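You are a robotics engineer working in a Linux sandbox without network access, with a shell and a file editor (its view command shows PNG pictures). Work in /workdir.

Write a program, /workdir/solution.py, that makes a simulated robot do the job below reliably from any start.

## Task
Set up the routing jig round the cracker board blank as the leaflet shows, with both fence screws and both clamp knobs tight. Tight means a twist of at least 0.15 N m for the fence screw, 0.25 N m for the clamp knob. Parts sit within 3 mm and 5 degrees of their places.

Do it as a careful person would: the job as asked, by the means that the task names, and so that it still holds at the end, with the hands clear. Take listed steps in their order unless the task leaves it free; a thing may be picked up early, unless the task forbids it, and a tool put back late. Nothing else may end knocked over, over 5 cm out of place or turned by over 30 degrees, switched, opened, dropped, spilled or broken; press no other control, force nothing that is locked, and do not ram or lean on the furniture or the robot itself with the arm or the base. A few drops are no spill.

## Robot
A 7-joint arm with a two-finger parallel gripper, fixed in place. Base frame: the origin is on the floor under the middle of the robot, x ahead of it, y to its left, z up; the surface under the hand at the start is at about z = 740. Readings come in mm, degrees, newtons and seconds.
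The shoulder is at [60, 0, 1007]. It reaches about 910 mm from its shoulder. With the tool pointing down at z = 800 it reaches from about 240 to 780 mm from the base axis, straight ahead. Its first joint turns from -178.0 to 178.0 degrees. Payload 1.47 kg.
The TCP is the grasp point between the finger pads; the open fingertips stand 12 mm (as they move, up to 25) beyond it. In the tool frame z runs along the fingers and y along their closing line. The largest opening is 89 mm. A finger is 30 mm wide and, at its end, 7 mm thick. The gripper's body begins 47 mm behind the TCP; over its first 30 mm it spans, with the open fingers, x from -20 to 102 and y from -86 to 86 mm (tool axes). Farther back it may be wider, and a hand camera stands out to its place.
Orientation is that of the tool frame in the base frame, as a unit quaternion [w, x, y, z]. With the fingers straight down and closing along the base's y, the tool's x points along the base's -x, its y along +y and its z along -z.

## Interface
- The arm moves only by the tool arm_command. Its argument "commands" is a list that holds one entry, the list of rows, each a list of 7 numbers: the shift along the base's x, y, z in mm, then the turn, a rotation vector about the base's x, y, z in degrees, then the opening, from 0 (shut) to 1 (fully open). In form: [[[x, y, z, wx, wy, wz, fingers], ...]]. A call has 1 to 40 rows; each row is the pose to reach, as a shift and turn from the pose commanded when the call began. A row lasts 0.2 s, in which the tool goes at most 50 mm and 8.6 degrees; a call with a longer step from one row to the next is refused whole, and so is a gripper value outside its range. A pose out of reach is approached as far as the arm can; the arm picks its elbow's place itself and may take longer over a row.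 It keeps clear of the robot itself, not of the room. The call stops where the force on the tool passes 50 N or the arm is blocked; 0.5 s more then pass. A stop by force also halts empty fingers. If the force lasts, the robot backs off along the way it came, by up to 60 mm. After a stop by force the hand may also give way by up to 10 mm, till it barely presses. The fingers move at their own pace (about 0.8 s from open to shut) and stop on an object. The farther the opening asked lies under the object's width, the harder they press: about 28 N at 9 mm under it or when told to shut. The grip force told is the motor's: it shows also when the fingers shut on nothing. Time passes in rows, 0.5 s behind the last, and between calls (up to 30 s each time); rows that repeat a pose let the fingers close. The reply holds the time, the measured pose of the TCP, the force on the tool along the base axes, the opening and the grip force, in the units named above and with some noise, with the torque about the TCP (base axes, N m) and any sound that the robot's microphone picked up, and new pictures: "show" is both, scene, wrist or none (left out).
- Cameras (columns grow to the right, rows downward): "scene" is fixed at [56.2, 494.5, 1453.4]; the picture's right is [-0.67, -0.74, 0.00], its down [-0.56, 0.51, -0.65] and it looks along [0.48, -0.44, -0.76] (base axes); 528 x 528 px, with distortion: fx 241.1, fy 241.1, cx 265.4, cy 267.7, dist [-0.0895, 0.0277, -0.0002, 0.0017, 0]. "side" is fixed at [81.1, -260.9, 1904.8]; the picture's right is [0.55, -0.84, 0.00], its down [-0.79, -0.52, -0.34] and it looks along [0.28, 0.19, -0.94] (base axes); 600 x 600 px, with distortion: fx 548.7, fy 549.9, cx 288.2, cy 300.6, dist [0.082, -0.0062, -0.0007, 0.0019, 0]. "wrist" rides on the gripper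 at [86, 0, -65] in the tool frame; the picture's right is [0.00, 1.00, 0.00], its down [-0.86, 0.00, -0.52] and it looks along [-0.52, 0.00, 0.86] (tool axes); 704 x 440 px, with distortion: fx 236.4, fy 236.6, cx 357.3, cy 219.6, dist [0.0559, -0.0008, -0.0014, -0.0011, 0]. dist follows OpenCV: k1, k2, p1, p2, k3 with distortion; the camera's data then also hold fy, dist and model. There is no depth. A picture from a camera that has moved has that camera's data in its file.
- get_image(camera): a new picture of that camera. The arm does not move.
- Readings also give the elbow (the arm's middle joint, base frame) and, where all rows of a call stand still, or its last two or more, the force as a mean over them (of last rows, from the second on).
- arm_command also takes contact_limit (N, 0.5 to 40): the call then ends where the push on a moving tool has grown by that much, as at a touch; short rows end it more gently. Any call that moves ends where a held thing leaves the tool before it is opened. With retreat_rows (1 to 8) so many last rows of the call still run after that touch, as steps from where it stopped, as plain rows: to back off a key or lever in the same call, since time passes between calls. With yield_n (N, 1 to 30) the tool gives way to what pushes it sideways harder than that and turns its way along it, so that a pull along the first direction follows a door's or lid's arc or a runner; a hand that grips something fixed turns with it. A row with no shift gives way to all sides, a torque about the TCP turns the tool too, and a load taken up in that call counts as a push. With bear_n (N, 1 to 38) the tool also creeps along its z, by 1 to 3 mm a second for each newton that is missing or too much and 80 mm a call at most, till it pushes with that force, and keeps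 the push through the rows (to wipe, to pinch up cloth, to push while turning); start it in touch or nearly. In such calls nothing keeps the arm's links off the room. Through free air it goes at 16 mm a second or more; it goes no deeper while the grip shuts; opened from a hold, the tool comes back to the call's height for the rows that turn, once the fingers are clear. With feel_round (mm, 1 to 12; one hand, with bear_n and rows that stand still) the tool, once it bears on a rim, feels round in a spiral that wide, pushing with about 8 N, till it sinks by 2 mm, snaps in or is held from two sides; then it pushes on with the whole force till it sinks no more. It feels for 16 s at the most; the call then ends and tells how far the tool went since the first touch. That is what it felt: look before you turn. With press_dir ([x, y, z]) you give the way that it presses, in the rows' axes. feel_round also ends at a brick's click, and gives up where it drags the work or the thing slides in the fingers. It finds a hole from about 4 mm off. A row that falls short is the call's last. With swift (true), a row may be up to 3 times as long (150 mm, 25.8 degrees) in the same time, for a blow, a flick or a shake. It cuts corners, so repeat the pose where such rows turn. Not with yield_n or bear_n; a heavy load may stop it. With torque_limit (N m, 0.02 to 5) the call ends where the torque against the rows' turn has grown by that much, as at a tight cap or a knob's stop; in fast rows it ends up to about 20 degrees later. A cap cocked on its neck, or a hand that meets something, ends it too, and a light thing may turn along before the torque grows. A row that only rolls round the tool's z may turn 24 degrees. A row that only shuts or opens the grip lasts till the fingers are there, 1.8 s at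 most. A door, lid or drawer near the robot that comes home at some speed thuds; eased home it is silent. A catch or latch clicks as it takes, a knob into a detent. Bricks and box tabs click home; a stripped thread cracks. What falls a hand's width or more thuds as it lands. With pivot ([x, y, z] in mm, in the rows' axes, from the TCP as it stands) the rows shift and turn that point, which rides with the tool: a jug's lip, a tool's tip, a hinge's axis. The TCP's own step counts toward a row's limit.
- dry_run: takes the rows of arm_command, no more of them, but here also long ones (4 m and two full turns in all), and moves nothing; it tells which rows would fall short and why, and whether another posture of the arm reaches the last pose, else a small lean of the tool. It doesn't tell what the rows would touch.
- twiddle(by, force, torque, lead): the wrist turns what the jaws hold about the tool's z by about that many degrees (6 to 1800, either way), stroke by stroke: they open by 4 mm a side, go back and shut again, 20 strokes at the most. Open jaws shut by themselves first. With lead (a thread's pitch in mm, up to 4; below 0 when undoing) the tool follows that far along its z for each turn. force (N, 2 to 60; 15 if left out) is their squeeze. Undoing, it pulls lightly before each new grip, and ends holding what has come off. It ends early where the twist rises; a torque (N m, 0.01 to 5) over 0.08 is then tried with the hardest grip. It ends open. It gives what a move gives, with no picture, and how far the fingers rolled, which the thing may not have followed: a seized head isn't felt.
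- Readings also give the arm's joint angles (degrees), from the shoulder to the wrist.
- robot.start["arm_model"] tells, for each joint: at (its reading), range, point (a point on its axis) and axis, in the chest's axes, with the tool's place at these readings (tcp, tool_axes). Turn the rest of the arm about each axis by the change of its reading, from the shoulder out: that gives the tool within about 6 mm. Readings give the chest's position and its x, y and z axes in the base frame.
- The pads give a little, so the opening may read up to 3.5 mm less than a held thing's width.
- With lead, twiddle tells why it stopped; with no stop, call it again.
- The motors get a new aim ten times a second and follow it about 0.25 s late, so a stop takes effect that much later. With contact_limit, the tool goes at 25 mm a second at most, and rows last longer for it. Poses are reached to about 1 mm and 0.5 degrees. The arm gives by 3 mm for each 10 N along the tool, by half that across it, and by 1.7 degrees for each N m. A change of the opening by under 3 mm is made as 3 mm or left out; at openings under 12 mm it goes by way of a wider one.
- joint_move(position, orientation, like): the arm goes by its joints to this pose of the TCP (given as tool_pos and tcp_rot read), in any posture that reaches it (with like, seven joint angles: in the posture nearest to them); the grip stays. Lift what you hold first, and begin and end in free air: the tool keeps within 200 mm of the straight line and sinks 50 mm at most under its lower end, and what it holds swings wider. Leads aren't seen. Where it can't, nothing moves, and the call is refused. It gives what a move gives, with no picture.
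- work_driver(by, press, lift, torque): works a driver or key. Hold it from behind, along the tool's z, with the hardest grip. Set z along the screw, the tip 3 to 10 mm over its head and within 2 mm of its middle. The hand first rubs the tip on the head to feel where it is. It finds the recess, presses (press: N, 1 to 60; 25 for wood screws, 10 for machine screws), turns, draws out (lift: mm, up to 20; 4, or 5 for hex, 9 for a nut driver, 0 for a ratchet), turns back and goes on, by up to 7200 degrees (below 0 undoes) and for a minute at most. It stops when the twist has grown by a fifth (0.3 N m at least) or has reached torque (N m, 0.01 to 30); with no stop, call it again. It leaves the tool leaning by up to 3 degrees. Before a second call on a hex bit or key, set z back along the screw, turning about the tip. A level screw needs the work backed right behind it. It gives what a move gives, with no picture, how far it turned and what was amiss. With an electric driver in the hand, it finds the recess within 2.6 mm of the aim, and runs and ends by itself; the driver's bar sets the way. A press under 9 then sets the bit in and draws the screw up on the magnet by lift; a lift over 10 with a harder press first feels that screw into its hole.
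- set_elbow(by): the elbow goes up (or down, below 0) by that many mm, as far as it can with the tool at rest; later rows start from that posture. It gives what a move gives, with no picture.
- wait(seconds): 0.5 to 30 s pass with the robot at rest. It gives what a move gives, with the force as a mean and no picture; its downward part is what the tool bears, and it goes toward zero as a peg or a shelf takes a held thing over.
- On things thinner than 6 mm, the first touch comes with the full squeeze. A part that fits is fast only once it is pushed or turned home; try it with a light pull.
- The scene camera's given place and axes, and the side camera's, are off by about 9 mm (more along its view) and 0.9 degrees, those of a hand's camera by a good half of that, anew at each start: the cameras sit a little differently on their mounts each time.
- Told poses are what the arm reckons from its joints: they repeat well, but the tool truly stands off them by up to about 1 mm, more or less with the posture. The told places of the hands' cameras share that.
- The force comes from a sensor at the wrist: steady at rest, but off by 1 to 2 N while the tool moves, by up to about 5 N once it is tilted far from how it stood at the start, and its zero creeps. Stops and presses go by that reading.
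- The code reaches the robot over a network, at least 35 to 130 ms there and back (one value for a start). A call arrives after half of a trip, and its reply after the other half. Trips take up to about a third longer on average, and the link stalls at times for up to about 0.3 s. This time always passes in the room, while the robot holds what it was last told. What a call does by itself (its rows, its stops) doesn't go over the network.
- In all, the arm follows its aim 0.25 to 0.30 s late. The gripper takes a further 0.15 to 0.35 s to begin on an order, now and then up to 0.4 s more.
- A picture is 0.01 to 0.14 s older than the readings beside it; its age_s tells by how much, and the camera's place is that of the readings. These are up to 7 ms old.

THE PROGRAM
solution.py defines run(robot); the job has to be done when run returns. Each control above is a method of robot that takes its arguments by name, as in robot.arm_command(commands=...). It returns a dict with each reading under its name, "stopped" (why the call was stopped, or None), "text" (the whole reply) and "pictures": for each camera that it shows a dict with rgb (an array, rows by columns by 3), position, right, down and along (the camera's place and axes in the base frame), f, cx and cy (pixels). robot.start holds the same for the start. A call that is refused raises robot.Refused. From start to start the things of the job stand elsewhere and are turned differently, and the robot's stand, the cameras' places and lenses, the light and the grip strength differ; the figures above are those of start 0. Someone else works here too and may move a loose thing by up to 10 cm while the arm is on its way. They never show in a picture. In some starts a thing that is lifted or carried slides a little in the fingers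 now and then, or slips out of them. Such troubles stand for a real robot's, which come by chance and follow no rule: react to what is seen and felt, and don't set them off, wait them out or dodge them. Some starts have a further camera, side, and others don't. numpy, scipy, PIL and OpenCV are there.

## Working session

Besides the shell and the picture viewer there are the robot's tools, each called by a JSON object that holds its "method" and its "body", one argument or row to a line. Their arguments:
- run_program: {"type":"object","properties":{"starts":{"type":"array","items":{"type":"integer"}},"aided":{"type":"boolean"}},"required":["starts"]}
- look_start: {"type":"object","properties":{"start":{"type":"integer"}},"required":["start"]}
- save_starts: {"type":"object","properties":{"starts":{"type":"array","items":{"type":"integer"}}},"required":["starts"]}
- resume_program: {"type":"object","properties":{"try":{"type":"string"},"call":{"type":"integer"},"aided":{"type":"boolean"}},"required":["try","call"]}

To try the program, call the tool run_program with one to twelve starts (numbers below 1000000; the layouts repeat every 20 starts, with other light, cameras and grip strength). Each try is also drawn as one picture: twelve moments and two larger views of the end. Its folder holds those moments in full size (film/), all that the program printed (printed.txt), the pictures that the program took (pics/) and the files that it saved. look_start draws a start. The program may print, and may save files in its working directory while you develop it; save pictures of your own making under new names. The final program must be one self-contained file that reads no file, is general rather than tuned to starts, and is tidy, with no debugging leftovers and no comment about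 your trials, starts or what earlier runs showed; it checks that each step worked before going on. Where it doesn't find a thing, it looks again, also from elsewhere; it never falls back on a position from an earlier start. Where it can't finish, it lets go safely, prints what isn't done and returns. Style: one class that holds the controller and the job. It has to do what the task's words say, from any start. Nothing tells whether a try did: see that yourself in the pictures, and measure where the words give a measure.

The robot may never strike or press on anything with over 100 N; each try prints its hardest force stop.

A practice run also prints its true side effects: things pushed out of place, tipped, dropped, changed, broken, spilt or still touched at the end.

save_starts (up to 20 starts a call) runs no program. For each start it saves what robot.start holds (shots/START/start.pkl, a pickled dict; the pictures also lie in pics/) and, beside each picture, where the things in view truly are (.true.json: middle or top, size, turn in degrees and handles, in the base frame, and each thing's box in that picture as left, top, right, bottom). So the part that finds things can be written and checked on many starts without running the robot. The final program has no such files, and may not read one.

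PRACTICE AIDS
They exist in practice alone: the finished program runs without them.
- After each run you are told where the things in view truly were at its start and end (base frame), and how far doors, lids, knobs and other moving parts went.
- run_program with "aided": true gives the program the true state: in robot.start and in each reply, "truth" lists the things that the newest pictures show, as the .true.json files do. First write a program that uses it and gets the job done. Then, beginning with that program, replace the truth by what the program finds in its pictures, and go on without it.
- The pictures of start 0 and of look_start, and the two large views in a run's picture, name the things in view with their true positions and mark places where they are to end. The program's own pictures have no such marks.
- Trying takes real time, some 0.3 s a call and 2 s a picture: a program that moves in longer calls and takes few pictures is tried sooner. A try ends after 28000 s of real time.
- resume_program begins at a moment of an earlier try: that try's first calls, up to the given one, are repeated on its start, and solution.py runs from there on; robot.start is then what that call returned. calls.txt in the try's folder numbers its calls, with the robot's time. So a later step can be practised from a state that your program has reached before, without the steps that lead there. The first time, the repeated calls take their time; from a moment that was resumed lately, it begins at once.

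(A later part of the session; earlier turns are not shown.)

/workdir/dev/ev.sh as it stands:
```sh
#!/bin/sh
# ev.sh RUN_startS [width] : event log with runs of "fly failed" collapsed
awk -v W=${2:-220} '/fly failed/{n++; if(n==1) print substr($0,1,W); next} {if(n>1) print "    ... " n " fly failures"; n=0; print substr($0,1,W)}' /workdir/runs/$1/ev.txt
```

{"method": "run_program", "body": {
  "starts": [500,502,503,504,505,506,508,509,510,512,513,515],
  "aided": false
}}

```text
start 500: the program ran to its end; ended at 2407 s after 1541 calls; force stops 0; side effects: none; picture: runs/027_start500/film.png
truly, at the start (base frame, mm): routing jig base middle [460.0, 5.0, 783.0], turned -90.0 degrees; drilled fence middle [349.0, 361.0, 759.0], turned -103.0 degrees; stop peg middle [584.0, -222.0, 754.0], turned 113.0 degrees; stop peg middle [275.0, -275.0, 763.0], turned -126.0 degrees; stop peg middle [542.0, -413.0, 763.0], turned -47.0 degrees; cracker board blank middle [473.0, 424.0, 759.0], turned -95.0 degrees; trough template middle [599.0, 414.0, 767.0], turned -95.0 degrees; heel post middle [304.0, -374.0, 772.0], turned -99.0 degrees; hold-down bar middle [450.0, -338.0, 757.0], turned 86.0 degrees; heel post middle [396.0, -307.0, 772.0], turned 55.0 degrees; hold-down bar middle [530.0, -315.0, 757.0], turned -90.0 degrees; fence screw middle [388.0, -537.0, 754.0], turned -117.0 degrees; fence screw middle [531.0, -478.0, 754.0], turned -39.0 degrees; clamp knob middle [381.0, -397.0, 762.0], turned 13.0 degrees; clamp knob middle [419.0, -479.0, 762.0], turned 23.0 degrees; leaflet middle [674.0, 26.0, 873.0], turned -88.0 degrees
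truly, at the end (base frame, mm): routing jig base middle [461.0, 5.0, 783.0], turned -90.0 degrees; drilled fence middle [505.0, 4.0, 770.0], turned -90.0 degrees; stop peg middle [446.0, 154.0, 761.0], turned 116.0 degrees; stop peg middle [405.0, 95.0, 761.0], turned -97.0 degrees; stop peg middle [405.0, -85.0, 761.0], turned -45.0 degrees; cracker board blank middle [446.0, 5.0, 770.0], turned -90.0 degrees; trough template middle [450.0, 5.0, 786.0], turned -90.0 degrees; heel post middle [445.0, -205.0, 770.0], turned -111.0 degrees; hold-down bar middle [445.0, -171.0, 800.0], turned 90.0 degrees; heel post middle [446.0, 215.0, 770.0], turned 178.0 degrees; hold-down bar middle [446.0, 181.0, 800.0], turned -90.0 degrees; fence screw middle [518.0, 50.0, 771.0], turned -110.0 degrees; fence screw middle [518.0, -40.0, 771.0], turned 114.0 degrees; clamp knob middle [446.0, 181.0, 821.0], turned 55.0 degrees; clamp knob middle [445.0, -171.0, 821.0], turned 31.0 degrees; leaflet middle [674.0, 26.0, 873.0], turned -88.0 degrees
The jig is set up, with both screws and both knobs tight.

start 502: the program ran to its end; ended at 2802 s after 1526 calls; force stops 2, the hardest at 67 N; side effects: none; picture: runs/027_start502/film.png
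truly, at the start (base frame, mm): routing jig base middle [463.0, 329.0, 783.0], turned -45.0 degrees; drilled fence middle [64.0, 501.0, 759.0], turned -42.0 degrees; stop peg middle [493.0, 75.0, 754.0], turned 28.0 degrees; stop peg middle [806.0, 105.0, 763.0], turned -135.0 degrees; stop peg middle [651.0, -86.0, 763.0], turned 23.0 degrees; cracker board blank middle [130.0, 574.0, 759.0], turned -42.0 degrees; trough template middle [215.0, 667.0, 767.0], turned -42.0 degrees; heel post middle [651.0, 67.0, 772.0], turned 172.0 degrees; hold-down bar middle [686.0, 99.0, 757.0], turned -45.0 degrees; heel post middle [602.0, 103.0, 772.0], turned -50.0 degrees; hold-down bar middle [739.0, 152.0, 757.0], turned -45.0 degrees; fence screw middle [679.0, -134.0, 754.0], turned -104.0 degrees; fence screw middle [745.0, -163.0, 751.0], turned -82.0 degrees; clamp knob middle [546.0, -45.0, 756.0], turned 145.0 degrees; clamp knob middle [774.0, -6.0, 762.0], turned -159.0 degrees
truly, at the end (base frame, mm): routing jig base middle [463.0, 329.0, 783.0], turned -45.0 degrees; drilled fence middle [494.0, 359.0, 770.0], turned -45.0 degrees; stop peg middle [347.0, 423.0, 761.0], turned 160.0 degrees; stop peg middle [360.0, 353.0, 761.0], turned -88.0 degrees; stop peg middle [487.0, 226.0, 761.0], turned 73.0 degrees; cracker board blank middle [452.0, 317.0, 770.0], turned -45.0 degrees; trough template middle [455.0, 321.0, 786.0], turned -45.0 degrees; heel post middle [601.0, 169.0, 770.0], turned 134.0 degrees; hold-down bar middle [328.0, 443.0, 800.0], turned -44.0 degrees; heel post middle [304.0, 466.0, 770.0], turned 58.0 degrees; hold-down bar middle [577.0, 193.0, 800.0], turned -44.0 degrees; fence screw middle [535.0, 337.0, 771.0], turned 5.0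 degrees; fence screw middle [472.0, 401.0, 771.0], turned -86.0 degrees; clamp knob middle [328.0, 442.0, 821.0], turned 180.0 degrees; clamp knob middle [577.0, 193.0, 821.0], turned -176.0 degrees; leaflet middle [641.0, 496.0, 873.0], turned -42.0 degrees
The jig is set up, with both screws and both knobs tight.

start 503: the program ran to its end; ended at 2466 s after 1368 calls; force stops 0; side effects: none; picture: runs/027_start503/film.png
truly, at the start (base frame, mm): routing jig base middle [463.0, 329.0, 783.0], turned -45.0 degrees; drilled fence middle [76.0, 551.0, 759.0], turned -48.0 degrees; stop peg middle [461.0, 89.0, 754.0], turned -8.0 degrees; stop peg middle [750.0, 50.0, 763.0], turned 76.0 degrees; stop peg middle [612.0, -62.0, 763.0], turned -108.0 degrees; cracker board blank middle [149.0, 616.0, 759.0], turned -48.0 degrees; trough template middle [243.0, 701.0, 767.0], turned -48.0 degrees; heel post middle [599.0, 17.0, 760.0], turned -84.0 degrees; hold-down bar middle [695.0, 102.0, 757.0], turned -46.0 degrees; heel post middle [607.0, 95.0, 772.0], turned 176.0 degrees; hold-down bar middle [749.0, 154.0, 757.0], turned -46.0 degrees; fence screw middle [685.0, -79.0, 754.0], turned -134.0 degrees; fence screw middle [758.0, -125.0, 754.0], turned -36.0 degrees; clamp knob middle [707.0, -26.0, 762.0], turned -46.0 degrees; clamp knob middle [788.0, -81.0, 762.0], turned 160.0 degrees; second routing jig parts board middle [733.0, 34.0, 764.0], turned -46.0 degrees
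truly, at the end (base frame, mm): routing jig base middle [463.0, 329.0, 783.0], turned -45.0 degrees; drilled fence middle [494.0, 359.0, 770.0], turned -45.0 degrees; stop peg middle [360.0, 353.0, 761.0], turned 76.0 degrees; stop peg middle [488.0, 226.0, 761.0], turned -76.0 degrees; cracker board blank middle [452.0, 318.0, 770.0], turned -45.0 degrees; trough template middle [455.0, 321.0, 786.0], turned -45.0 degrees; heel post middle [601.0, 170.0, 770.0], turned 62.0 degrees; hold-down bar middle [577.0, 194.0, 800.0], turned -44.0 degrees; heel post middle [304.0, 467.0, 770.0], turned -76.0 degrees; hold-down bar middle [328.0, 443.0, 800.0], turned -45.0 degrees; fence screw middle [535.0, 337.0, 771.0], turned 14.0 degrees; fence screw middle [472.0, 401.0, 771.0], turned -80.0 degrees; clamp knob middle [328.0, 443.0, 821.0], turned -7.0 degrees; clamp knob middle [577.0, 194.0, 821.0], turned 160.0 degrees; leaflet middle [687.0, 536.0, 873.0], turned -55.0 degrees
The jig is set up, with both screws and both knobs tight.

start 504: the program ran to its end; ended at 2182 s after 1276 calls; force stops 0; side effects: none; picture: runs/027_start504/film.png
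truly, at the start (base frame, mm): routing jig base middle [392.0, 400.0, 783.0], turned -45.0 degrees; drilled fence middle [6.0, 537.0, 759.0], turned -24.0 degrees; stop peg middle [431.0, 177.0, 754.0], turned -176.0 degrees; stop peg middle [589.0, 17.0, 763.0], turned 114.0 degrees; stop peg middle [679.0, 107.0, 763.0], turned 37.0 degrees; cracker board blank middle [61.0, 659.0, 759.0], turned 140.0 degrees; trough template middle [168.0, 734.0, 767.0], turned -45.0 degrees; heel post middle [464.0, 150.0, 751.0], turned -62.0 degrees; hold-down bar middle [621.0, 162.0, 757.0], turned -43.0 degrees; heel post middle [602.0, 125.0, 772.0], turned -10.0 degrees; hold-down bar middle [702.0, 193.0, 757.0], turned 164.0 degrees; fence screw middle [659.0, -100.0, 754.0], turned 15.0 degrees; fence screw middle [760.0, 27.0, 754.0], turned 41.0 degrees; clamp knob middle [620.0, 55.0, 762.0], turned 155.0 degrees; clamp knob middle [698.0, 48.0, 762.0], turned 47.0 degrees; second routing jig parts board middle [663.0, 97.0, 764.0], turned -43.0 degrees
truly, at the end (base frame, mm): routing jig base middle [392.0, 399.0, 783.0], turned -45.0 degrees; drilled fence middle [423.0, 430.0, 770.0], turned -45.0 degrees; stop peg middle [277.0, 494.0, 761.0], turned 168.0 degrees; stop peg middle [417.0, 296.0, 761.0], turned 117.0 degrees; stop peg middle [289.0, 424.0, 761.0], turned -28.0 degrees; cracker board blank middle [381.0, 389.0, 770.0], turned 135.0 degrees; trough template middle [385.0, 392.0, 786.0], turned -45.0 degrees; heel post middle [233.0, 538.0, 770.0], turned -28.0 degrees; hold-down bar middle [257.0, 514.0, 800.0], turned -45.0 degrees; heel post middle [530.0, 240.0, 770.0], turned -55.0 degrees; hold-down bar middle [505.0, 264.0, 800.0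], turned 136.0 degrees; fence screw middle [401.0, 471.0, 771.0], turned 45.0 degrees; fence screw middle [464.0, 408.0, 771.0], turned 159.0 degrees; clamp knob middle [257.0, 513.0, 821.0], turned -169.0 degrees; clamp knob middle [506.0, 264.0, 821.0], turned 41.0 degrees; leaflet middle [544.0, 667.0, 873.0], turned -47.0 degrees
The jig is set up, with both screws and both knobs tight.

start 505: the program ran to its end; ended at 2438 s after 1439 calls; force stops 0; side effects: none; picture: runs/027_start505/film.png
truly, at the start (base frame, mm): routing jig base middle [510.0, -95.0, 783.0], turned -90.0 degrees; drilled fence middle [324.0, 88.0, 755.0], turned 101.0 degrees; stop peg middle [322.0, -430.0, 763.0], turned -169.0 degrees; stop peg middle [361.0, -250.0, 754.0], turned 93.0 degrees; stop peg middle [335.0, -310.0, 754.0], turned -130.0 degrees; cracker board blank middle [437.0, 333.0, 759.0], turned -90.0 degrees; trough template middle [563.0, 333.0, 767.0], turned -90.0 degrees; heel post middle [453.0, -431.0, 772.0], turned 171.0 degrees; hold-down bar middle [505.0, -424.0, 757.0], turned -88.0 degrees; heel post middle [417.0, -452.0, 772.0], turned -88.0 degrees; hold-down bar middle [602.0, -406.0, 757.0], turned 12.0 degrees; fence screw middle [592.0, -544.0, 754.0], turned -30.0 degrees; fence screw middle [356.0, -624.0, 766.0], turned -88.0 degrees; clamp knob middle [403.0, -505.0, 762.0], turned -6.0 degrees; clamp knob middle [403.0, -596.0, 762.0], turned 21.0 degrees
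truly, at the end (base frame, mm): routing jig base middle [510.0, -95.0, 783.0], turned -90.0 degrees; drilled fence middle [554.0, -95.0, 770.0], turned -90.0 degrees; stop peg middle [454.0, -185.0, 761.0], turned -150.0 degrees; stop peg middle [495.0, 54.0, 761.0], turned -141.0 degrees; stop peg middle [454.0, -5.0, 761.0], turned -77.0 degrees; cracker board blank middle [494.0, -95.0, 770.0], turned -90.0 degrees; trough template middle [499.0, -95.0, 786.0], turned -90.0 degrees; heel post middle [495.0, 115.0, 770.0], turned -122.0 degrees; hold-down bar middle [495.0, -270.0, 800.0], turned -89.0 degrees; heel post middle [496.0, -305.0, 770.0], turned -116.0 degrees; hold-down bar middle [495.0, 82.0, 800.0], turned 90.0 degrees; fence screw middle [567.0, -50.0, 771.0], turned -37.0 degrees; fence screw middle [567.0, -140.0, 771.0], turned -58.0 degrees; clamp knob middle [495.0, 81.0, 821.0], turned -26.0 degrees; clamp knob middle [495.0, -271.0, 821.0], turned -2.0 degrees; leaflet middle [811.0, -185.0, 873.0], turned -99.0 degrees
The jig is set up, with both screws and both knobs tight.

start 506: the program ran to its end; ended at 2003 s after 1242 calls; force stops 0; side effects: none; picture: runs/027_start506/film.png
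truly, at the start (base frame, mm): routing jig base middle [460.0, 5.0, 783.0], turned -90.0 degrees; drilled fence middle [334.0, 377.0, 759.0], turned -87.0 degrees; stop peg middle [445.0, -409.0, 763.0], turned 138.0 degrees; stop peg middle [277.0, -379.0, 763.0], turned 7.0 degrees; stop peg middle [553.0, -410.0, 763.0], turned -139.0 degrees; cracker board blank middle [465.0, 422.0, 759.0], turned -89.0 degrees; trough template middle [591.0, 426.0, 767.0], turned -89.0 degrees; heel post middle [300.0, -212.0, 763.0], turned 110.0 degrees; hold-down bar middle [455.0, -315.0, 757.0], turned -90.0 degrees; heel post middle [340.0, -292.0, 772.0], turned -161.0 degrees; hold-down bar middle [548.0, -298.0, 757.0], turned 12.0 degrees; fence screw middle [431.0, -485.0, 754.0], turned -64.0 degrees; fence screw middle [464.0, -503.0, 754.0], turned -94.0 degrees; clamp knob middle [357.0, -400.0, 762.0], turned 80.0 degrees; clamp knob middle [311.0, -555.0, 756.0], turned -58.0 degrees; orange tee hex key middle [495.0, -470.0, 797.0], turned -90.0 degrees
truly, at the end (base frame, mm): routing jig base middle [460.0, 5.0, 783.0], turned -90.0 degrees; drilled fence middle [504.0, 5.0, 770.0], turned -90.0 degrees; stop peg middle [445.0, 154.0, 761.0], turned -39.0 degrees; stop peg middle [404.0, -85.0, 761.0], turned 39.0 degrees; cracker board blank middle [445.0, 6.0, 770.0], turned -90.0 degrees; trough template middle [449.0, 5.0, 786.0], turned -90.0 degrees; heel post middle [445.0, 216.0, 770.0], turned -131.0 degrees; hold-down bar middle [444.0, -171.0, 800.0], turned -89.0 degrees; heel post middle [445.0, -204.0, 770.0], turned 176.0 degrees; hold-down bar middle [445.0, 182.0, 800.0], turned 90.0 degrees; fence screw middle [517.0, -40.0, 771.0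], turned -23.0 degrees; fence screw middle [517.0, 50.0, 771.0], turned -49.0 degrees; clamp knob middle [445.0, 181.0, 821.0], turned 111.0 degrees; clamp knob middle [445.0, -171.0, 821.0], turned -70.0 degrees; leaflet middle [738.0, -10.0, 873.0], turned -97.0 degrees
The jig is set up, with both screws and both knobs tight.

start 508: the program ran to its end; ended at 2558 s after 1499 calls; force stops 0; side effects: none; picture: runs/027_start508/film.png
truly, at the start (base frame, mm): routing jig base middle [510.0, -95.0, 783.0], turned -90.0 degrees; drilled fence middle [374.0, 317.0, 759.0], turned -93.0 degrees; stop peg middle [328.0, -271.0, 754.0], turned 119.0 degrees; stop peg middle [341.0, -402.0, 763.0], turned -61.0 degrees; stop peg middle [321.0, -518.0, 763.0], turned -111.0 degrees; cracker board blank middle [472.0, 312.0, 759.0], turned -93.0 degrees; trough template middle [599.0, 306.0, 767.0], turned -93.0 degrees; heel post middle [394.0, -394.0, 772.0], turned 114.0 degrees; hold-down bar middle [505.0, -415.0, 757.0], turned -90.0 degrees; heel post middle [389.0, -317.0, 763.0], turned -88.0 degrees; hold-down bar middle [582.0, -451.0, 757.0], turned -88.0 degrees; fence screw middle [604.0, -564.0, 754.0], turned 7.0 degrees; fence screw middle [329.0, -605.0, 754.0], turned -130.0 degrees; clamp knob middle [459.0, -521.0, 762.0], turned -82.0 degrees; clamp knob middle [497.0, -624.0, 762.0], turned 8.0 degrees; first routing jig parts board middle [496.0, 311.0, 750.0], turned -93.0 degrees
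truly, at the end (base frame, mm): routing jig base middle [510.0, -95.0, 783.0], turned -90.0 degrees; drilled fence middle [553.0, -95.0, 770.0], turned -90.0 degrees; stop peg middle [495.0, 54.0, 761.0], turned -106.0 degrees; stop peg middle [454.0, -5.0, 761.0], turned -5.0 degrees; stop peg middle [455.0, -185.0, 761.0], turned -68.0 degrees; cracker board blank middle [495.0, -94.0, 770.0], turned -90.0 degrees; trough template middle [499.0, -95.0, 786.0], turned -90.0 degrees; heel post middle [495.0, -305.0, 770.0], turned 96.0 degrees; hold-down bar middle [495.0, 81.0, 800.0], turned -90.0 degrees; heel post middle [495.0, 115.0, 770.0], turned 36.0 degrees; hold-down bar middle [495.0, -270.0, 800.0], turned -90.0 degrees; fence screw middle [567.0, -50.0, 771.0], turned 145.0 degrees; fence screw middle [567.0, -140.0, 771.0], turned -58.0 degrees; clamp knob middle [495.0, 81.0, 821.0], turned -49.0 degrees; clamp knob middle [495.0, -271.0, 821.0], turned -35.0 degrees; leaflet middle [785.0, -111.0, 873.0], turned -95.0 degrees
The jig is set up, with both screws and both knobs tight.

start 509: the program ran to its end; ended at 2132 s after 1206 calls; force stops 0; side effects: none; picture: runs/027_start509/film.png
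truly, at the start (base frame, mm): routing jig base middle [392.0, 400.0, 783.0], turned -45.0 degrees; drilled fence middle [126.0, 407.0, 756.0], turned -52.0 degrees; stop peg middle [646.0, 88.0, 763.0], turned 14.0 degrees; stop peg middle [588.0, -9.0, 763.0], turned 134.0 degrees; stop peg middle [381.0, 162.0, 754.0], turned -142.0 degrees; cracker board blank middle [67.0, 639.0, 759.0], turned -44.0 degrees; trough template middle [156.0, 729.0, 767.0], turned -44.0 degrees; heel post middle [576.0, 141.0, 772.0], turned -141.0 degrees; hold-down bar middle [615.0, 170.0, 757.0], turned -45.0 degrees; heel post middle [549.0, 110.0, 772.0], turned 17.0 degrees; hold-down bar middle [668.0, 223.0, 757.0], turned -45.0 degrees; fence screw middle [771.0, 122.0, 754.0], turned -5.0 degrees; fence screw middle [743.0, 26.0, 754.0], turned 84.0 degrees; clamp knob middle [606.0, 50.0, 762.0], turned -45.0 degrees; clamp knob middle [689.0, -18.0, 762.0], turned -45.0 degrees; first routing jig parts board middle [84.0, 656.0, 750.0], turned -44.0 degrees
truly, at the end (base frame, mm): routing jig base middle [393.0, 400.0, 783.0], turned -45.0 degrees; drilled fence middle [423.0, 431.0, 770.0], turned -45.0 degrees; stop peg middle [290.0, 424.0, 761.0], turned 36.0 degrees; stop peg middle [417.0, 297.0, 761.0], turned -159.0 degrees; stop peg middle [277.0, 494.0, 761.0], turned -36.0 degrees; cracker board blank middle [381.0, 390.0, 770.0], turned -45.0 degrees; trough template middle [385.0, 392.0, 786.0], turned -45.0 degrees; heel post middle [234.0, 538.0, 770.0], turned -40.0 degrees; hold-down bar middle [258.0, 514.0, 800.0], turned -45.0 degrees; heel post middle [530.0, 241.0, 770.0], turned -20.0 degrees; hold-down bar middle [506.0, 265.0, 800.0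], turned -45.0 degrees; fence screw middle [465.0, 408.0, 771.0], turned 41.0 degrees; fence screw middle [401.0, 472.0, 771.0], turned -115.0 degrees; clamp knob middle [258.0, 514.0, 821.0], turned -17.0 degrees; clamp knob middle [506.0, 264.0, 821.0], turned -49.0 degrees; leaflet middle [519.0, 668.0, 873.0], turned -38.0 degrees
The jig is set up, with both screws and both knobs tight.

start 510: the program ran to its end; ended at 2093 s after 1239 calls; force stops 0; side effects: none; picture: runs/027_start510/film.png
truly, at the start (base frame, mm): routing jig base middle [460.0, -95.0, 783.0], turned -90.0 degrees; drilled fence middle [292.0, 320.0, 759.0], turned -92.0 degrees; stop peg middle [332.0, -252.0, 754.0], turned 33.0 degrees; stop peg middle [289.0, -470.0, 763.0], turned 15.0 degrees; stop peg middle [460.0, -530.0, 763.0], turned 143.0 degrees; cracker board blank middle [390.0, 316.0, 759.0], turned -92.0 degrees; trough template middle [517.0, 311.0, 767.0], turned -92.0 degrees; heel post middle [352.0, -355.0, 772.0], turned 149.0 degrees; hold-down bar middle [449.0, -428.0, 757.0], turned -121.0 degrees; heel post middle [373.0, -412.0, 772.0], turned -178.0 degrees; hold-down bar middle [530.0, -415.0, 757.0], turned -90.0 degrees; fence screw middle [328.0, -571.0, 754.0], turned -132.0 degrees; fence screw middle [300.0, -610.0, 766.0], turned -90.0 degrees; clamp knob middle [375.0, -515.0, 762.0], turned -90.0 degrees; clamp knob middle [366.0, -620.0, 762.0], turned 95.0 degrees
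truly, at the end (base frame, mm): routing jig base middle [460.0, -95.0, 783.0], turned -90.0 degrees; drilled fence middle [503.0, -95.0, 770.0], turned -90.0 degrees; stop peg middle [404.0, -5.0, 761.0], turned 75.0 degrees; stop peg middle [404.0, -185.0, 761.0], turned -91.0 degrees; cracker board blank middle [444.0, -94.0, 770.0], turned -90.0 degrees; trough template middle [449.0, -95.0, 786.0], turned -90.0 degrees; heel post middle [445.0, 115.0, 770.0], turned -92.0 degrees; hold-down bar middle [444.0, -271.0, 800.0], turned -90.0 degrees; heel post middle [445.0, -305.0, 770.0], turned 163.0 degrees; hold-down bar middle [445.0, 81.0, 800.0], turned -90.0 degrees; fence screw middle [517.0, -140.0, 771.0], turned 94.0 degrees; fence screw middle [517.0, -50.0, 771.0], turned -59.0 degrees; clamp knob middle [445.0, 81.0, 821.0], turned -53.0 degrees; clamp knob middle [445.0, -271.0, 821.0], turned 92.0 degrees; leaflet middle [756.0, -54.0, 873.0], turned -80.0 degrees
The jig is set up, with both screws and both knobs tight.

start 512: the program ran to its end; ended at 1249 s after 712 calls; force stops 0; side effects: none; picture: runs/027_start512/film.png
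truly, at the start (base frame, mm): routing jig base middle [510.0, -45.0, 783.0], turned -90.0 degrees; drilled fence middle [481.0, 388.0, 759.0], turned -95.0 degrees; stop peg middle [328.0, -256.0, 754.0], turned 73.0 degrees; stop peg middle [327.0, -214.0, 754.0], turned 165.0 degrees; stop peg middle [340.0, -408.0, 763.0], turned -62.0 degrees; cracker board blank middle [579.0, 378.0, 759.0], turned -95.0 degrees; trough template middle [705.0, 367.0, 767.0], turned -95.0 degrees; heel post middle [358.0, -302.0, 772.0], turned -48.0 degrees; hold-down bar middle [505.0, -365.0, 757.0], turned -90.0 degrees; heel post middle [590.0, -404.0, 772.0], turned -129.0 degrees; hold-down bar middle [597.0, -342.0, 757.0], turned -162.0 degrees; fence screw middle [385.0, -563.0, 754.0], turned -70.0 degrees; fence screw middle [471.0, -540.0, 754.0], turned -102.0 degrees; clamp knob middle [414.0, -477.0, 762.0], turned 112.0 degrees; clamp knob middle [428.0, -572.0, 762.0], turned -101.0 degrees
truly, at the end (base frame, mm): routing jig base middle [510.0, -45.0, 783.0], turned -90.0 degrees; drilled fence middle [554.0, -44.0, 770.0], turned -90.0 degrees; stop peg middle [310.0, -239.0, 748.0], turned 48.0 degrees; stop peg middle [327.0, -214.0, 754.0], turned 165.0 degrees; stop peg middle [320.0, -374.0, 757.0], turned -153.0 degrees; cracker board blank middle [579.0, 378.0, 759.0], turned -95.0 degrees; trough template middle [705.0, 367.0, 767.0], turned -95.0 degrees; heel post middle [390.0, -243.0, 751.0], turned -155.0 degrees; hold-down bar middle [498.0, -352.0, 757.0], turned -91.0 degrees; heel post middle [531.0, -401.0, 760.0], turned 28.0 degrees; hold-down bar middle [590.0, -330.0, 757.0], turned -164.0 degrees; fence screw middle [567.0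, 0.0, 771.0], turned -25.0 degrees; fence screw middle [567.0, -90.0, 771.0], turned -42.0 degrees; clamp knob middle [405.0, -462.0, 762.0], turned 111.0 degrees; clamp knob middle [418.0, -557.0, 762.0], turned -102.0 degrees; orange tee hex key middle [487.0, -34.0, 770.0], turned 10.0 degrees
Stopped: the key did not go into its place. Not done: screw, peg, blank, template, post, bar, knob.

start 513: the program ran to its end; ended at 2162 s after 1253 calls; force stops 0; side effects: none; picture: runs/027_start513/film.png
truly, at the start (base frame, mm): routing jig base middle [428.0, 364.0, 783.0], turned -45.0 degrees; drilled fence middle [44.0, 546.0, 759.0], turned -39.0 degrees; stop peg middle [464.0, 151.0, 754.0], turned 159.0 degrees; stop peg middle [495.0, 69.0, 763.0], turned 34.0 degrees; stop peg middle [552.0, -4.0, 763.0], turned -88.0 degrees; cracker board blank middle [106.0, 623.0, 759.0], turned -39.0 degrees; trough template middle [185.0, 721.0, 767.0], turned -39.0 degrees; heel post middle [541.0, 64.0, 772.0], turned -148.0 degrees; hold-down bar middle [651.0, 134.0, 757.0], turned -45.0 degrees; heel post middle [597.0, 123.0, 772.0], turned -70.0 degrees; hold-down bar middle [707.0, 223.0, 757.0], turned 49.0 degrees; fence screw middle [663.0, -122.0, 754.0], turned -127.0 degrees; fence screw middle [706.0, -119.0, 754.0], turned -68.0 degrees; clamp knob middle [665.0, 7.0, 762.0], turned -45.0 degrees; clamp knob middle [759.0, -49.0, 762.0], turned -94.0 degrees
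truly, at the end (base frame, mm): routing jig base middle [428.0, 364.0, 783.0], turned -45.0 degrees; drilled fence middle [458.0, 395.0, 770.0], turned -45.0 degrees; stop peg middle [312.0, 459.0, 761.0], turned -97.0 degrees; stop peg middle [325.0, 389.0, 761.0], turned 86.0 degrees; stop peg middle [452.0, 261.0, 761.0], turned -49.0 degrees; cracker board blank middle [416.0, 354.0, 770.0], turned -45.0 degrees; trough template middle [420.0, 356.0, 786.0], turned -45.0 degrees; heel post middle [566.0, 205.0, 770.0], turned 176.0 degrees; hold-down bar middle [541.0, 229.0, 800.0], turned -45.0 degrees; heel post middle [269.0, 502.0, 770.0], turned 34.0 degrees; hold-down bar middle [293.0, 478.0, 800.0], turned 136.0 degrees; fence screw middle [500.0, 372.0, 771.0], turned 15.0 degrees; fence screw middle [436.0, 436.0, 771.0], turned -88.0 degrees; clamp knob middle [293.0, 478.0, 821.0], turned -7.0 degrees; clamp knob middle [541.0, 229.0, 821.0], turned -97.0 degrees; leaflet middle [625.0, 569.0, 873.0], turned -42.0 degrees
The jig is set up, with both screws and both knobs tight.

start 515: the program ran to its end; ended at 751 s after 259 calls; force stops 0; side effects: none; picture: runs/027_start515/film.png
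truly, at the start (base frame, mm): routing jig base middle [510.0, -145.0, 783.0], turned -90.0 degrees; drilled fence middle [357.0, 82.0, 758.0], turned 97.0 degrees; stop peg middle [631.0, -438.0, 763.0], turned -18.0 degrees; stop peg middle [540.0, -554.0, 763.0], turned 12.0 degrees; stop peg middle [321.0, -500.0, 763.0], turned 89.0 degrees; cracker board blank middle [461.0, 250.0, 759.0], turned -90.0 degrees; trough template middle [587.0, 250.0, 767.0], turned -90.0 degrees; heel post middle [446.0, -509.0, 772.0], turned 175.0 degrees; hold-down bar middle [505.0, -465.0, 757.0], turned -90.0 degrees; heel post middle [397.0, -480.0, 772.0], turned -134.0 degrees; hold-down bar middle [580.0, -465.0, 757.0], turned -90.0 degrees; fence screw middle [333.0, -582.0, 754.0], turned 165.0 degrees; fence screw middle [366.0, -637.0, 754.0], turned -126.0 degrees; clamp knob middle [323.0, -317.0, 753.0], turned 6.0 degrees; clamp knob middle [490.0, -594.0, 762.0], turned 20.0 degrees; first routing jig parts board middle [485.0, 250.0, 750.0], turned -90.0 degrees
truly, at the end (base frame, mm): routing jig base middle [510.0, -145.0, 783.0], turned -90.0 degrees; drilled fence middle [553.0, -145.0, 770.0], turned -90.0 degrees; stop peg middle [631.0, -438.0, 763.0], turned -18.0 degrees; stop peg middle [540.0, -554.0, 763.0], turned 12.0 degrees; stop peg middle [321.0, -500.0, 763.0], turned 89.0 degrees; cracker board blank middle [461.0, 250.0, 759.0], turned -90.0 degrees; trough template middle [587.0, 250.0, 767.0], turned -90.0 degrees; heel post middle [446.0, -509.0, 772.0], turned 175.0 degrees; hold-down bar middle [505.0, -465.0, 757.0], turned -90.0 degrees; heel post middle [397.0, -480.0, 772.0], turned -134.0 degrees; hold-down bar middle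 [580.0, -465.0, 757.0], turned -90.0 degrees; fence screw middle [333.0, -582.0, 754.0], turned 165.0 degrees; fence screw middle [366.0, -637.0, 754.0], turned -126.0 degrees; clamp knob middle [323.0, -317.0, 753.0], turned 6.0 degrees; clamp knob middle [490.0, -594.0, 762.0], turned 20.0 degrees; leaflet middle [791.0, -169.0, 873.0], turned -95.0 degrees
Stopped: the screw did not go into its place. Not done: screw, peg, blank, template, post, bar, knob.
```

```bash
cd /workdir; for d in runs/027_*; do echo -n "${d#runs/027_} "; tail -1 $d/ev.txt | cut -d' ' -f6- | cut -c1-260; done; sh dev/ev.sh 027_start512 190 | tail -n +8 | head -70
```

```text
start500 fe 3 sc> sc 3 T sc 3 T D D ke 3 W pe 3 pe 3 pe 6 bl 3 te 5 po 3 po 3 ba 5 ba 3 kn NOTIN kn 3 T kn 3 T
start502 fe 3 sc> sc LOST sc> LOST sc> sc 3 T sc> sc 3 T NODRIVE NODRIVE ke LOST ke> ke LOST ke 3 W D D ke 3 W pe 4 pe 3 pe 5 bl 3 te 3 po 4 po 3 ba 3 ba 3 kn 4 T kn 3 T
start503 fe 3 notaken notaken sc> sc 3 T sc> sc 3 T D D ke 3 W pe 3 pe 3 pe 3 bl 3 te 4 po 3 po> po 3 ba 3 ba 4 kn 4 T kn 3 T
start504 fe 3 sc> sc 3 T sc> sc 3 T D D ke 3 W pe 3 pe 3 pe 3 bl 3 te 3 po> po 3 po 3 ba 3 ba 3 kn 3 T kn 3 T
start505 fe 4 noplan sc 3 T noplan noplan ke 4 W sc> ke 3 W sc 3 T D D ke 3 W pe 3 pe 3 pe 4 bl 3 te 4 po 3 po 3 ba 3 ba 3 kn 3 T kn 6 T
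start506 fe 3 sc 3 T sc 3 T D D ke 3 W pe 4 pe 3 pe 3 bl 3 te 3 po 5 po 3 ba 3 ba 3 kn 3 T kn 3 T
start508 fe 3 sc> sc 3 T noplan noplan ke 3 W sc> ke 3 W sc 3 T D D ke 3 W pe 4 pe 3 pe 3 bl 3 te 4 po 3 po 3 ba 5 ba 3 kn 4 T kn 3 T
start509 fe 3 sc 3 T sc> sc 3 T D D ke 3 W pe 3 pe 3 pe 3 moved notaken bl 3 te 4 po 3 po 3 ba 4 ba 3 kn 4 T kn 3 T
start510 fe 3 sc 3 T sc 3 T D D ke 3 W pe 3 pe 3 moved notaken pe> pe 4 bl 3 te 3 po 3 po 3 ba 3 ba 3 kn 3 T kn 4 T
start512 fe 3 sc> sc LOST sc 3 T sc 3 T D D ke NOTIN NOTIN 4 NOWALL noplan noplan noplan noplan noplan noplan noplan noplan noplan noplan noplan noplan
start513 fe 3 sc> sc 3 T sc> sc 3 T D D ke 3 W pe 3 pe 3 pe 3 bl 3 te 3 po 4 po 3 moved notaken ba 3 ba 3 kn 4 T kn 3 T
start515 fe 3 notaken notaken notaken notaken notaken notaken notaken notaken notaken notaken notaken notaken
#86 168s == screw [45. 57. 16.] 429s real
#93 181s   scan 3 [-336.7  205.9   -5.4] (160, 160) screw:0.69
#93 181s  inspect 2 NONE for screw 0.42 [-336.7  205.9   -5.4] t83 y-3.5 
#101 199s  inspect 4 screw 0.78 [495.1 -39.3  -5.4] t83 y74.9 
#101 199s   take cost 2.1 tilt -0 wr -116 open 29/13 load [12.9 -0.  22.8] drop 0.0 gap 3.5 -> tilt 0 wr -86 [ -0. -55.   6.]
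#111 242s   gripped 12.9 off [ 0.9 -0.2  0.3] F [-0.1  0.8  0.4]
#126 272s  inspect 5 screw 0.78 [ -0.2 -55.3   5.6] t83 y136.9 
#126 272s   take cost 16.4 tilt -50 wr -89 open 29/13 load [-2.9 -0.  32.1] drop 9.0 gap 1.0 -> tilt 33 wr 1 [45. 57. 16.]
#144 298s   gripped 12.9 off [ 0.  -0.2  0.2] F [-0.1 -0.3 -0.2]
#145 300s    STOP stopped in row 7: the held thing left the tool; the commanded pose is now the measured one [-0.6 -0.3 -0.7]
#145 300s   carry FAILED [-23.2 -54.6  61.8] [48.1 76.7 76.2] 0.0
#145 300s   LOST screw [-23.2 -54.6  61.8]
#153 313s   scan 6 [ -0.6 -55.2   0. ] (200, 200) screw:0.75
#160 324s  inspect 7 screw 0.80 [  0.9 -53.6   5.6] t83 y166.9 
#160 324s   take cost 16.8 tilt 20 wr 87 open 29/13 load [-7.6  0.  28.6] drop 10.2 gap 1.4 -> tilt -63 wr 116 [45. 57. 16.]
#171 343s   gripped 12.9 off [ 0.  -0.5  0.1] F [0.4 0.1 0.4]
#193 371s   insert True [0.2 0.6 17.2][-0 0 0] [0.1 0.6 17.2][-0 0 0] [0.1 0.8 9.5][0 0 0]
#200 385s  seen_at 1 screw 0.78 [45.2 57.  15.2] t1 y-165.9  miss [ 0.2  0.  -0.8]
#261 487s   spin True 0.00 [-294 w12.9>12.9 T0.01] 0.01 [-301 w12.9>12.9 T0.05] 0.00 [-301 w12.9>12.9 T0.03] 0.01 [-300 w12.9>12.9 T0.02] 0.01 [-301 w12.9>13.3 T0.06] 0.01 [-300 w13.3>13.3 T
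#267 499s  seen_at 2 screw 0.51 [44.1 56.9 10.7] t3 y-166.0  miss [-0.9 -0.1 -0.3]
#267 499s == screw [-45.  57.  16.] 872s real
#284 521s   scan 8 [-0. 30.  0.] (600, 270) fence: blank:0.69 template:0.57 key:0.81 bar:0.74,0.70 knob:0.76,0.73 post:0.64,0.62 peg:0.73,0.73,0.70 socket:0.85,0.85,0.84,0.81,0.68,0.67,0.53 
#291 564s  inspect 9 screw 0.74 [ 517.9 -125.1   -5.4] t83 y-99.5 
#291 564s   take cost 20.8 tilt -50 wr 56 open 20/13 load [-4.9 -0.  29.9] drop 11.9 gap 1.1 -> tilt 33 wr 0 [-45.  57.  16.]
#305 586s   gripped 12.5 off [ 0.6 -0.1 -0.8] F [0.2 0.7 3.9]
#329 618s   insert True [0.3 0.3 17.3][-0 -0 0] [0.3 0.3 17.3][0 -0 0] [0.1 0.2 11.3][0 0 -0]
#336 632s  seen_at 3 screw 0.41 [-45.2  57.4  15.2] t2 y-91.4  miss [-0.2  0.4 -0.8]
#388 721s   spin True 0.01 [-299 w12.9>12.9 T0.01] 0.01 [-300 w12.9>12.9 T-0.02] 0.00 [-300 w12.9>12.9 T0.02] 0.00 [-300 w12.9>12.9 T0.01] 0.00 [-300 w12.9>12.9 T0.03] 0.01 [-301 w12.9>12.9 
#394 732s  seen_at 4 screw 0.54 [-45.5  57.   10.8] t2 y-90.1  miss [-0.5  0.  -0.2]
#401 742s  inspect 10 key 0.81 [474.5  34.2  76. ] t0 y-0.1 
#401 742s   take cost 4.1 tilt 10 wr 137 open 36/20 load [-2.3 -0.   8.8] drop 0.0 gap 20.0 -> tilt 10 wr 137 [474.  34.  76.]
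#415 764s   gripped 19.9 off [-0.1 -0.3 -0.4] F [0.6 0.7 0.5]
#416 767s   drive (45, 57, 11) arc 25 tilt 10
#418 772s   gauge 64 c [-2.2 -0.   8.4] [-0.1  0.  -0.1] tip [-0.2  0.  -0. ] []
#426 788s    STOP stopped in row 13: the torque grew by the amount asked; the commanded pose is now the measured one [ 1.   0.5 -0.4]
#436 799s   drive True -0.02 [0.1 0.1 -0.8]>[0.2 0.1 -4.6]-42! 0.02 0.01 0.26 0.25
#436 799s   drive (-45, 57, 11) arc 25 tilt 10
#438 803s   gauge 65 c [-2.3 -0.   8.3] [-0.1  0.  -0.1] tip [-0.   0.  -0.1] []
#446 818s    STOP stopped in row 11: the torque grew by the amount asked; the commanded pose is now the measured one [1.  0.4 0. ]
#458 831s   drive True -0.01 [0.3 0.3 -0.6]>[0.  0.3 -4.5]-35! -0.01 0.00 0.21 0.26 0.26
#460 835s   gauge 66 c [-2.3 -0.   8.2] [-0.2  0.  -0.1] tip [-0.3 -0.  -0.1] []
#530 921s   insert False [-0.6 0.4 42.9][-0 -0 3] [0 -1.5 42.9][-0 0 2] [1.1 -0.1 42.8][-1 0 3] [-0.6 0.8 43 ][-1 -0 2] [0.4 0.5 43 ][-0 0 3] [0.4 1.4 42.9][-1 0 3] [-1 -0.1 42.8][-0 -0 3]
#533 928s   gauge 67 c [-2.5 -0.   8.1] [0.8 0.  2.4] tip [-5.8  0.   3.3] []
#564 973s   insert False [0.8 0.5 31.4][0 0 0] [0.8 0.5 31.4][-0 0 0] [1.1 0.1 22.6][2 1 3] [2.1 0.2 14.7][2 2 3] [2.3 0.9 14.5][2 0 3] [3.6 2.3 14.3][-2 -3 20]
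#567 981s   gauge 68 c [-1.7 -0.  10.5] [7.2 0.  9.4] tip [1.3 0.  9.7] []
#592 1020s   insert True [-0.1 -0.2 31 ][0 -0 0] [-0.1 -0.2 31 ][-0 -0 0] [0 -0  4.2][-0 -0 3] [0.2 0.1 4.2][-2 -2 9]
#605 1037s   walls False ['7.3 [ 0.5  1.  -0.5]', '6.7 [ 0.7  0.6 -0.1]', '2.8 [0.8 0.9 0.1]']
#606 1040s   put aside
#620 1064s   scan 12 [  0.4 -54.8  92.2] (160, 160) key:0.72
#620 1064s  inspect 11 NONE for key 0.36 [  0.4 -54.8  92.2] t0 y0.1 
#627 1079s  inspect 13 key 0.77 [-48.8 -29.7  10.2] t90 y99.6 
#627 1079s == key [474.5  34.2  76. ] 1608s real
#634 1092s  inspect 14 key 0.76 [-48.8 -29.7  10.2] t90 y-80.5 
#634 1092s  NO PLAN 1
#641 1105s  inspect 15 key 0.77 [-48.8 -29.8  10.3] t90 y-80.5 
#641 1105s  NO PLAN 2
#648 1118s  inspect 16 key 0.77 [-48.7 -29.7  10.2] t90 y-80.4 
#648 1118s  NO PLAN 3
#655 1132s  inspect 17 key 0.77 [-48.7 -29.9  10.1] t90 y-80.4 
#655 1132s  NO PLAN 4
#662 1145s  inspect 18 key 0.77 [-48.8 -29.8  10.3] t90 y-80.4 
#662 1145s  NO PLAN 5
#669 1159s  inspect 19 key 0.75 [-48.6 -29.7  10.2] t90 y-80.5 
#669 1159s  NO PLAN 6
#676 1173s  inspect 20 key 0.76 [-48.6 -29.8  10.2] t90 y-80.5 
#676 1173s  NO PLAN 7
#683 1187s  inspect 21 key 0.76 [-48.8 -30.   10.3] t90 y-80.4 
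#683 1187s  NO PLAN 8
#690 1201s  inspect 22 key 0.76 [-48.7 -30.   10.5] t90 y-80.4 
#690 1201s  NO PLAN 9
```

```bash
cd /workdir; sh dev/ev.sh 027_start515 190 | head -40; grep -B6 -A4 "STOP.*force\|STOP.*block" runs/027_start502/ev.txt | cut -c1-220 | head -50
```

```text
#35 56s   scan 0 [-0. 10.  0.] (600, 250) fence:0.54 blank:0.69 template:0.58 key:0.84 bar:0.75,0.74 knob:0.82,0.55 post:0.57,0.57 peg:0.77,0.68,0.63 socket:0.84,0.79,0.79,0.74,0.73,0.66,0.6
#35 56s == fence [ 0.  43.5 10. ] 322s real
#42 100s  inspect 1 fence 0.74 [-227.2 -152.8   -2.6] t4 y-173.0 
#42 100s   take cost 6.1 tilt -0 wr 81 open 68/52 load [-0.  -0.  14.6] drop 0.0 gap 1.2 -> tilt 4 wr -74 [ 0. 44. 10.]
#54 122s   gripped 52.0 off [ 0.7  0.4 -0.9] F [-0.9  0.4  5.3]
#74 156s   insert True [0.4 0.1 30.8][1 1 -0] [0.4 0.1 30.8][1 1 -0] [0.7 0.5 -0.6][-0 0 0]
#81 169s  seen_at 0 fence 0.82 [-0.2 43.4 10. ] t1 y-0.1  miss [-0.2 -0.1 -0. ]
#81 169s == screw [45. 57. 16.] 420s real
#88 180s  inspect 2 screw 0.84 [ 437.3 -177.    -5.4] t83 y167.3 
#88 180s   take cost 1.7 tilt -0 wr -66 open 29/13 load [ 8.9  0.  22.8] drop 0.0 gap 3.5 -> tilt -0 wr -53 [ -0. -55.   6.]
#97 222s   take FAILED
#104 232s  inspect 3 screw 0.83 [ 437.4 -177.    -5.4] t83 y110.6 
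#104 232s   take cost 2.5 tilt -0 wr 114 open 29/13 load [-8.9 -0.  22.8] drop 0.0 gap 3.5 -> tilt 0 wr 19 [ -0. -55.   6.]
#112 269s   take FAILED
#119 280s  inspect 4 screw 0.82 [ 437.5 -177.2   -5.4] t83 y161.4 
#119 280s   take cost 4.4 tilt -20 wr -67 open 29/13 load [ 3.6  0.  27.1] drop 0.0 gap 1.3 -> tilt -20 wr -62 [ -0. -55.   6.]
#127 317s   take FAILED
#134 329s  inspect 5 screw 0.82 [ 437.3 -177.1   -5.4] t83 y-171.6 
#134 329s   take cost 5.9 tilt -0 wr -66 open 29/13 load [10.9 -0.  22.8] drop 0.0 gap 3.4 -> tilt -0 wr -59 [ -0. -55.   6.]
#139 365s   take FAILED
#146 376s  inspect 6 screw 0.83 [ 437.5 -177.2   -5.4] t83 y157.0 
#146 376s   take cost 6.6 tilt -0 wr 114 open 29/13 load [-10.9   0.   22.8] drop 0.0 gap 3.5 -> tilt 0 wr 18 [ -0. -55.   6.]
#154 410s   take FAILED
#161 421s  inspect 7 screw 0.84 [ 437.3 -177.1   -5.4] t83 y166.6 
#161 421s   take cost 7.2 tilt -0 wr -65 open 23/7 load [-8.9 -0.  21.4] drop 0.0 gap 2.3 -> tilt -0 wr -52 [ -0. -55.   6.]
#165 453s   take FAILED
#172 463s  inspect 8 screw 0.83 [ 437.3 -177.    -5.4] t83 y107.5 
#172 463s   take cost 8.0 tilt -0 wr 115 open 23/7 load [ 8.9 -0.  21.4] drop 0.0 gap 2.3 -> tilt 0 wr 22 [ -0. -55.   6.]
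#180 502s   take FAILED
#187 513s  inspect 9 screw 0.84 [ 437.2 -177.    -5.4] t83 y83.8 
#187 513s   take cost 8.4 tilt -20 wr -67 open 29/13 load [ 3.6  0.  27.1] drop 0.0 gap 1.3 -> tilt -20 wr -59 [ -0. -55.   6.]
#195 551s   take FAILED
#202 563s  inspect 10 screw 0.84 [ 437.2 -177.2   -5.4] t83 y175.0 
#202 563s   take cost 9.9 tilt -0 wr -67 open 29/13 load [10.9 -0.  22.8] drop 0.0 gap 3.5 -> tilt -0 wr -60 [ -0. -55.   6.]
#210 603s   take FAILED
#217 613s  inspect 11 screw 0.84 [ 437.4 -177.3   -5.4] t83 y118.3 
#217 613s   take cost 10.7 tilt -0 wr 113 open 29/13 load [-10.9  -0.   22.8] drop 0.0 gap 3.5 -> tilt -0 wr 11 [ -0. -55.   6.]
#225 650s   take FAILED
#232 660s  inspect 12 screw 0.84 [ 437.3 -177.    -5.4] t83 y103.7 
#232 660s   take cost 11.1 tilt -45 wr -67 open 29/13 load [-2.   0.  31.5] drop 0.0 gap 1.0 -> tilt -45 wr -64 [ -0. -55.   6.]
#303 649s   spin True 0.00 [-295 w12.9>12.9 T0.04] -0.01 [-301 w13.3>13.3 T0.06] 0.00 [-301 w13.3>13.3 T0.01] -0.01 [-301 w13.3>12.9 T0.02] 0.01 [-301 w12.9>13.3 T0.04] 0.01 [-300 w13.3>13.3 T0.04]
#310 663s  seen_at 2 screw 0.54 [44.4 57.2 10.8] t2 y-166.1  miss [-0.6  0.2 -0.2]
#310 663s == screw [-45.  57.  16.] 1105s real
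#317 677s  inspect 9 screw 0.78 [ 546.6 -148.9   -8.5] t109 y-14.1 
#317 677s   take cost 10.7 tilt 10 wr -82 open 18/7 load [10.9  0.  24. ] drop 0.0 gap 1.0 -> tilt -16 wr -80 [  0. -55.  10.]
#328 724s   gripped 6.1 off [-1.   1.5 -0.5] F [-1.7  1.3  3.8]
#333 738s    STOP stopped in row 15: the force on the tool passed its limit at 65 N (the readings are from after the stop); the commanded pose is now the measured one [0.  1.1 0.1]
#334 739s    STOP stopped in row 1: the force on the tool passed its limit at 67 N (the readings are from after the stop); the commanded pose is now the measured one [-1.   0.2  3. ]
#343 755s  inspect 10 screw 0.79 [ -1.7 -57.6   5.6] t83 y108.5 
#343 755s   take cost 16.9 tilt 20 wr -79 open 29/13 load [-7.6 -0.  28.6] drop 10.2 gap 1.3 -> tilt -63 wr 39 [-45.  57.  16.]
#361 783s   gripped 12.9 off [ 0.2 -0.1  0.5] F [-0.2  0.9 -0.6]
#382 815s   insert True [-0.2 0.2 16.8][0 -0 -0] [-0.2 0.2 16.8][0 -0 -0] [-0.2 -0.1 9.4][-0 -0 -0]
```

```bash
cd /workdir; ls runs/027_start512 runs/027_start512/film; sed -n '458,462p;528,536p;560,570p' runs/027_start512/calls.txt | cut -c1-200; sed -n '329,336p' runs/027_start502/calls.txt | cut -c1-300; sed -n '89,98p' runs/027_start515/calls.txt | cut -c1-260
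```

```text
runs/027_start512:
calls.txt
ev.txt
film
film.png
log.pkl
pics
printed.txt
solution.py

runs/027_start512/film:
00_0s.png
01_38s.png
02_100s.png
03_143s.png
04_230s.png
05_319s.png
06_396s.png
07_552s.png
08_757s.png
09_933s.png
10_1097s.png
11_1249s.png
458 831.6 s arm_command
459 834.6 s arm_command
460 835.4 s arm_command
461 840.4 s arm_command
462 841.3 s arm_command
528 919.5 s arm_command
529 920.7 s arm_command
530 921.5 s arm_command
531 922.8 s arm_command
532 927.3 s arm_command
533 928.1 s arm_command
534 933.1 s arm_command
535 934.0 s arm_command
536 935.0 s arm_command
560 968.4 s arm_command
561 969.2 s arm_command
562 972.0 s arm_command
563 973.1 s arm_command
564 973.9 s arm_command
565 976.5 s arm_command
566 981.1 s arm_command
567 981.9 s arm_command
568 986.7 s joint_move
569 987.6 s arm_command
570 988.8 s arm_command
329 727.0 s arm_command
330 731.7 s arm_command
331 732.6 s arm_command
332 734.7 s arm_command
333 738.2 s arm_command
334 739.5 s arm_command
335 740.9 s arm_command
336 743.2 s arm_command
89 211.7 s joint_move
90 213.3 s arm_command
91 214.3 s arm_command
92 215.3 s arm_command
93 216.3 s arm_command
94 217.2 s arm_command
95 218.0 s arm_command
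96 220.2 s arm_command
97 222.2 s arm_command
98 223.9 s arm_command
```

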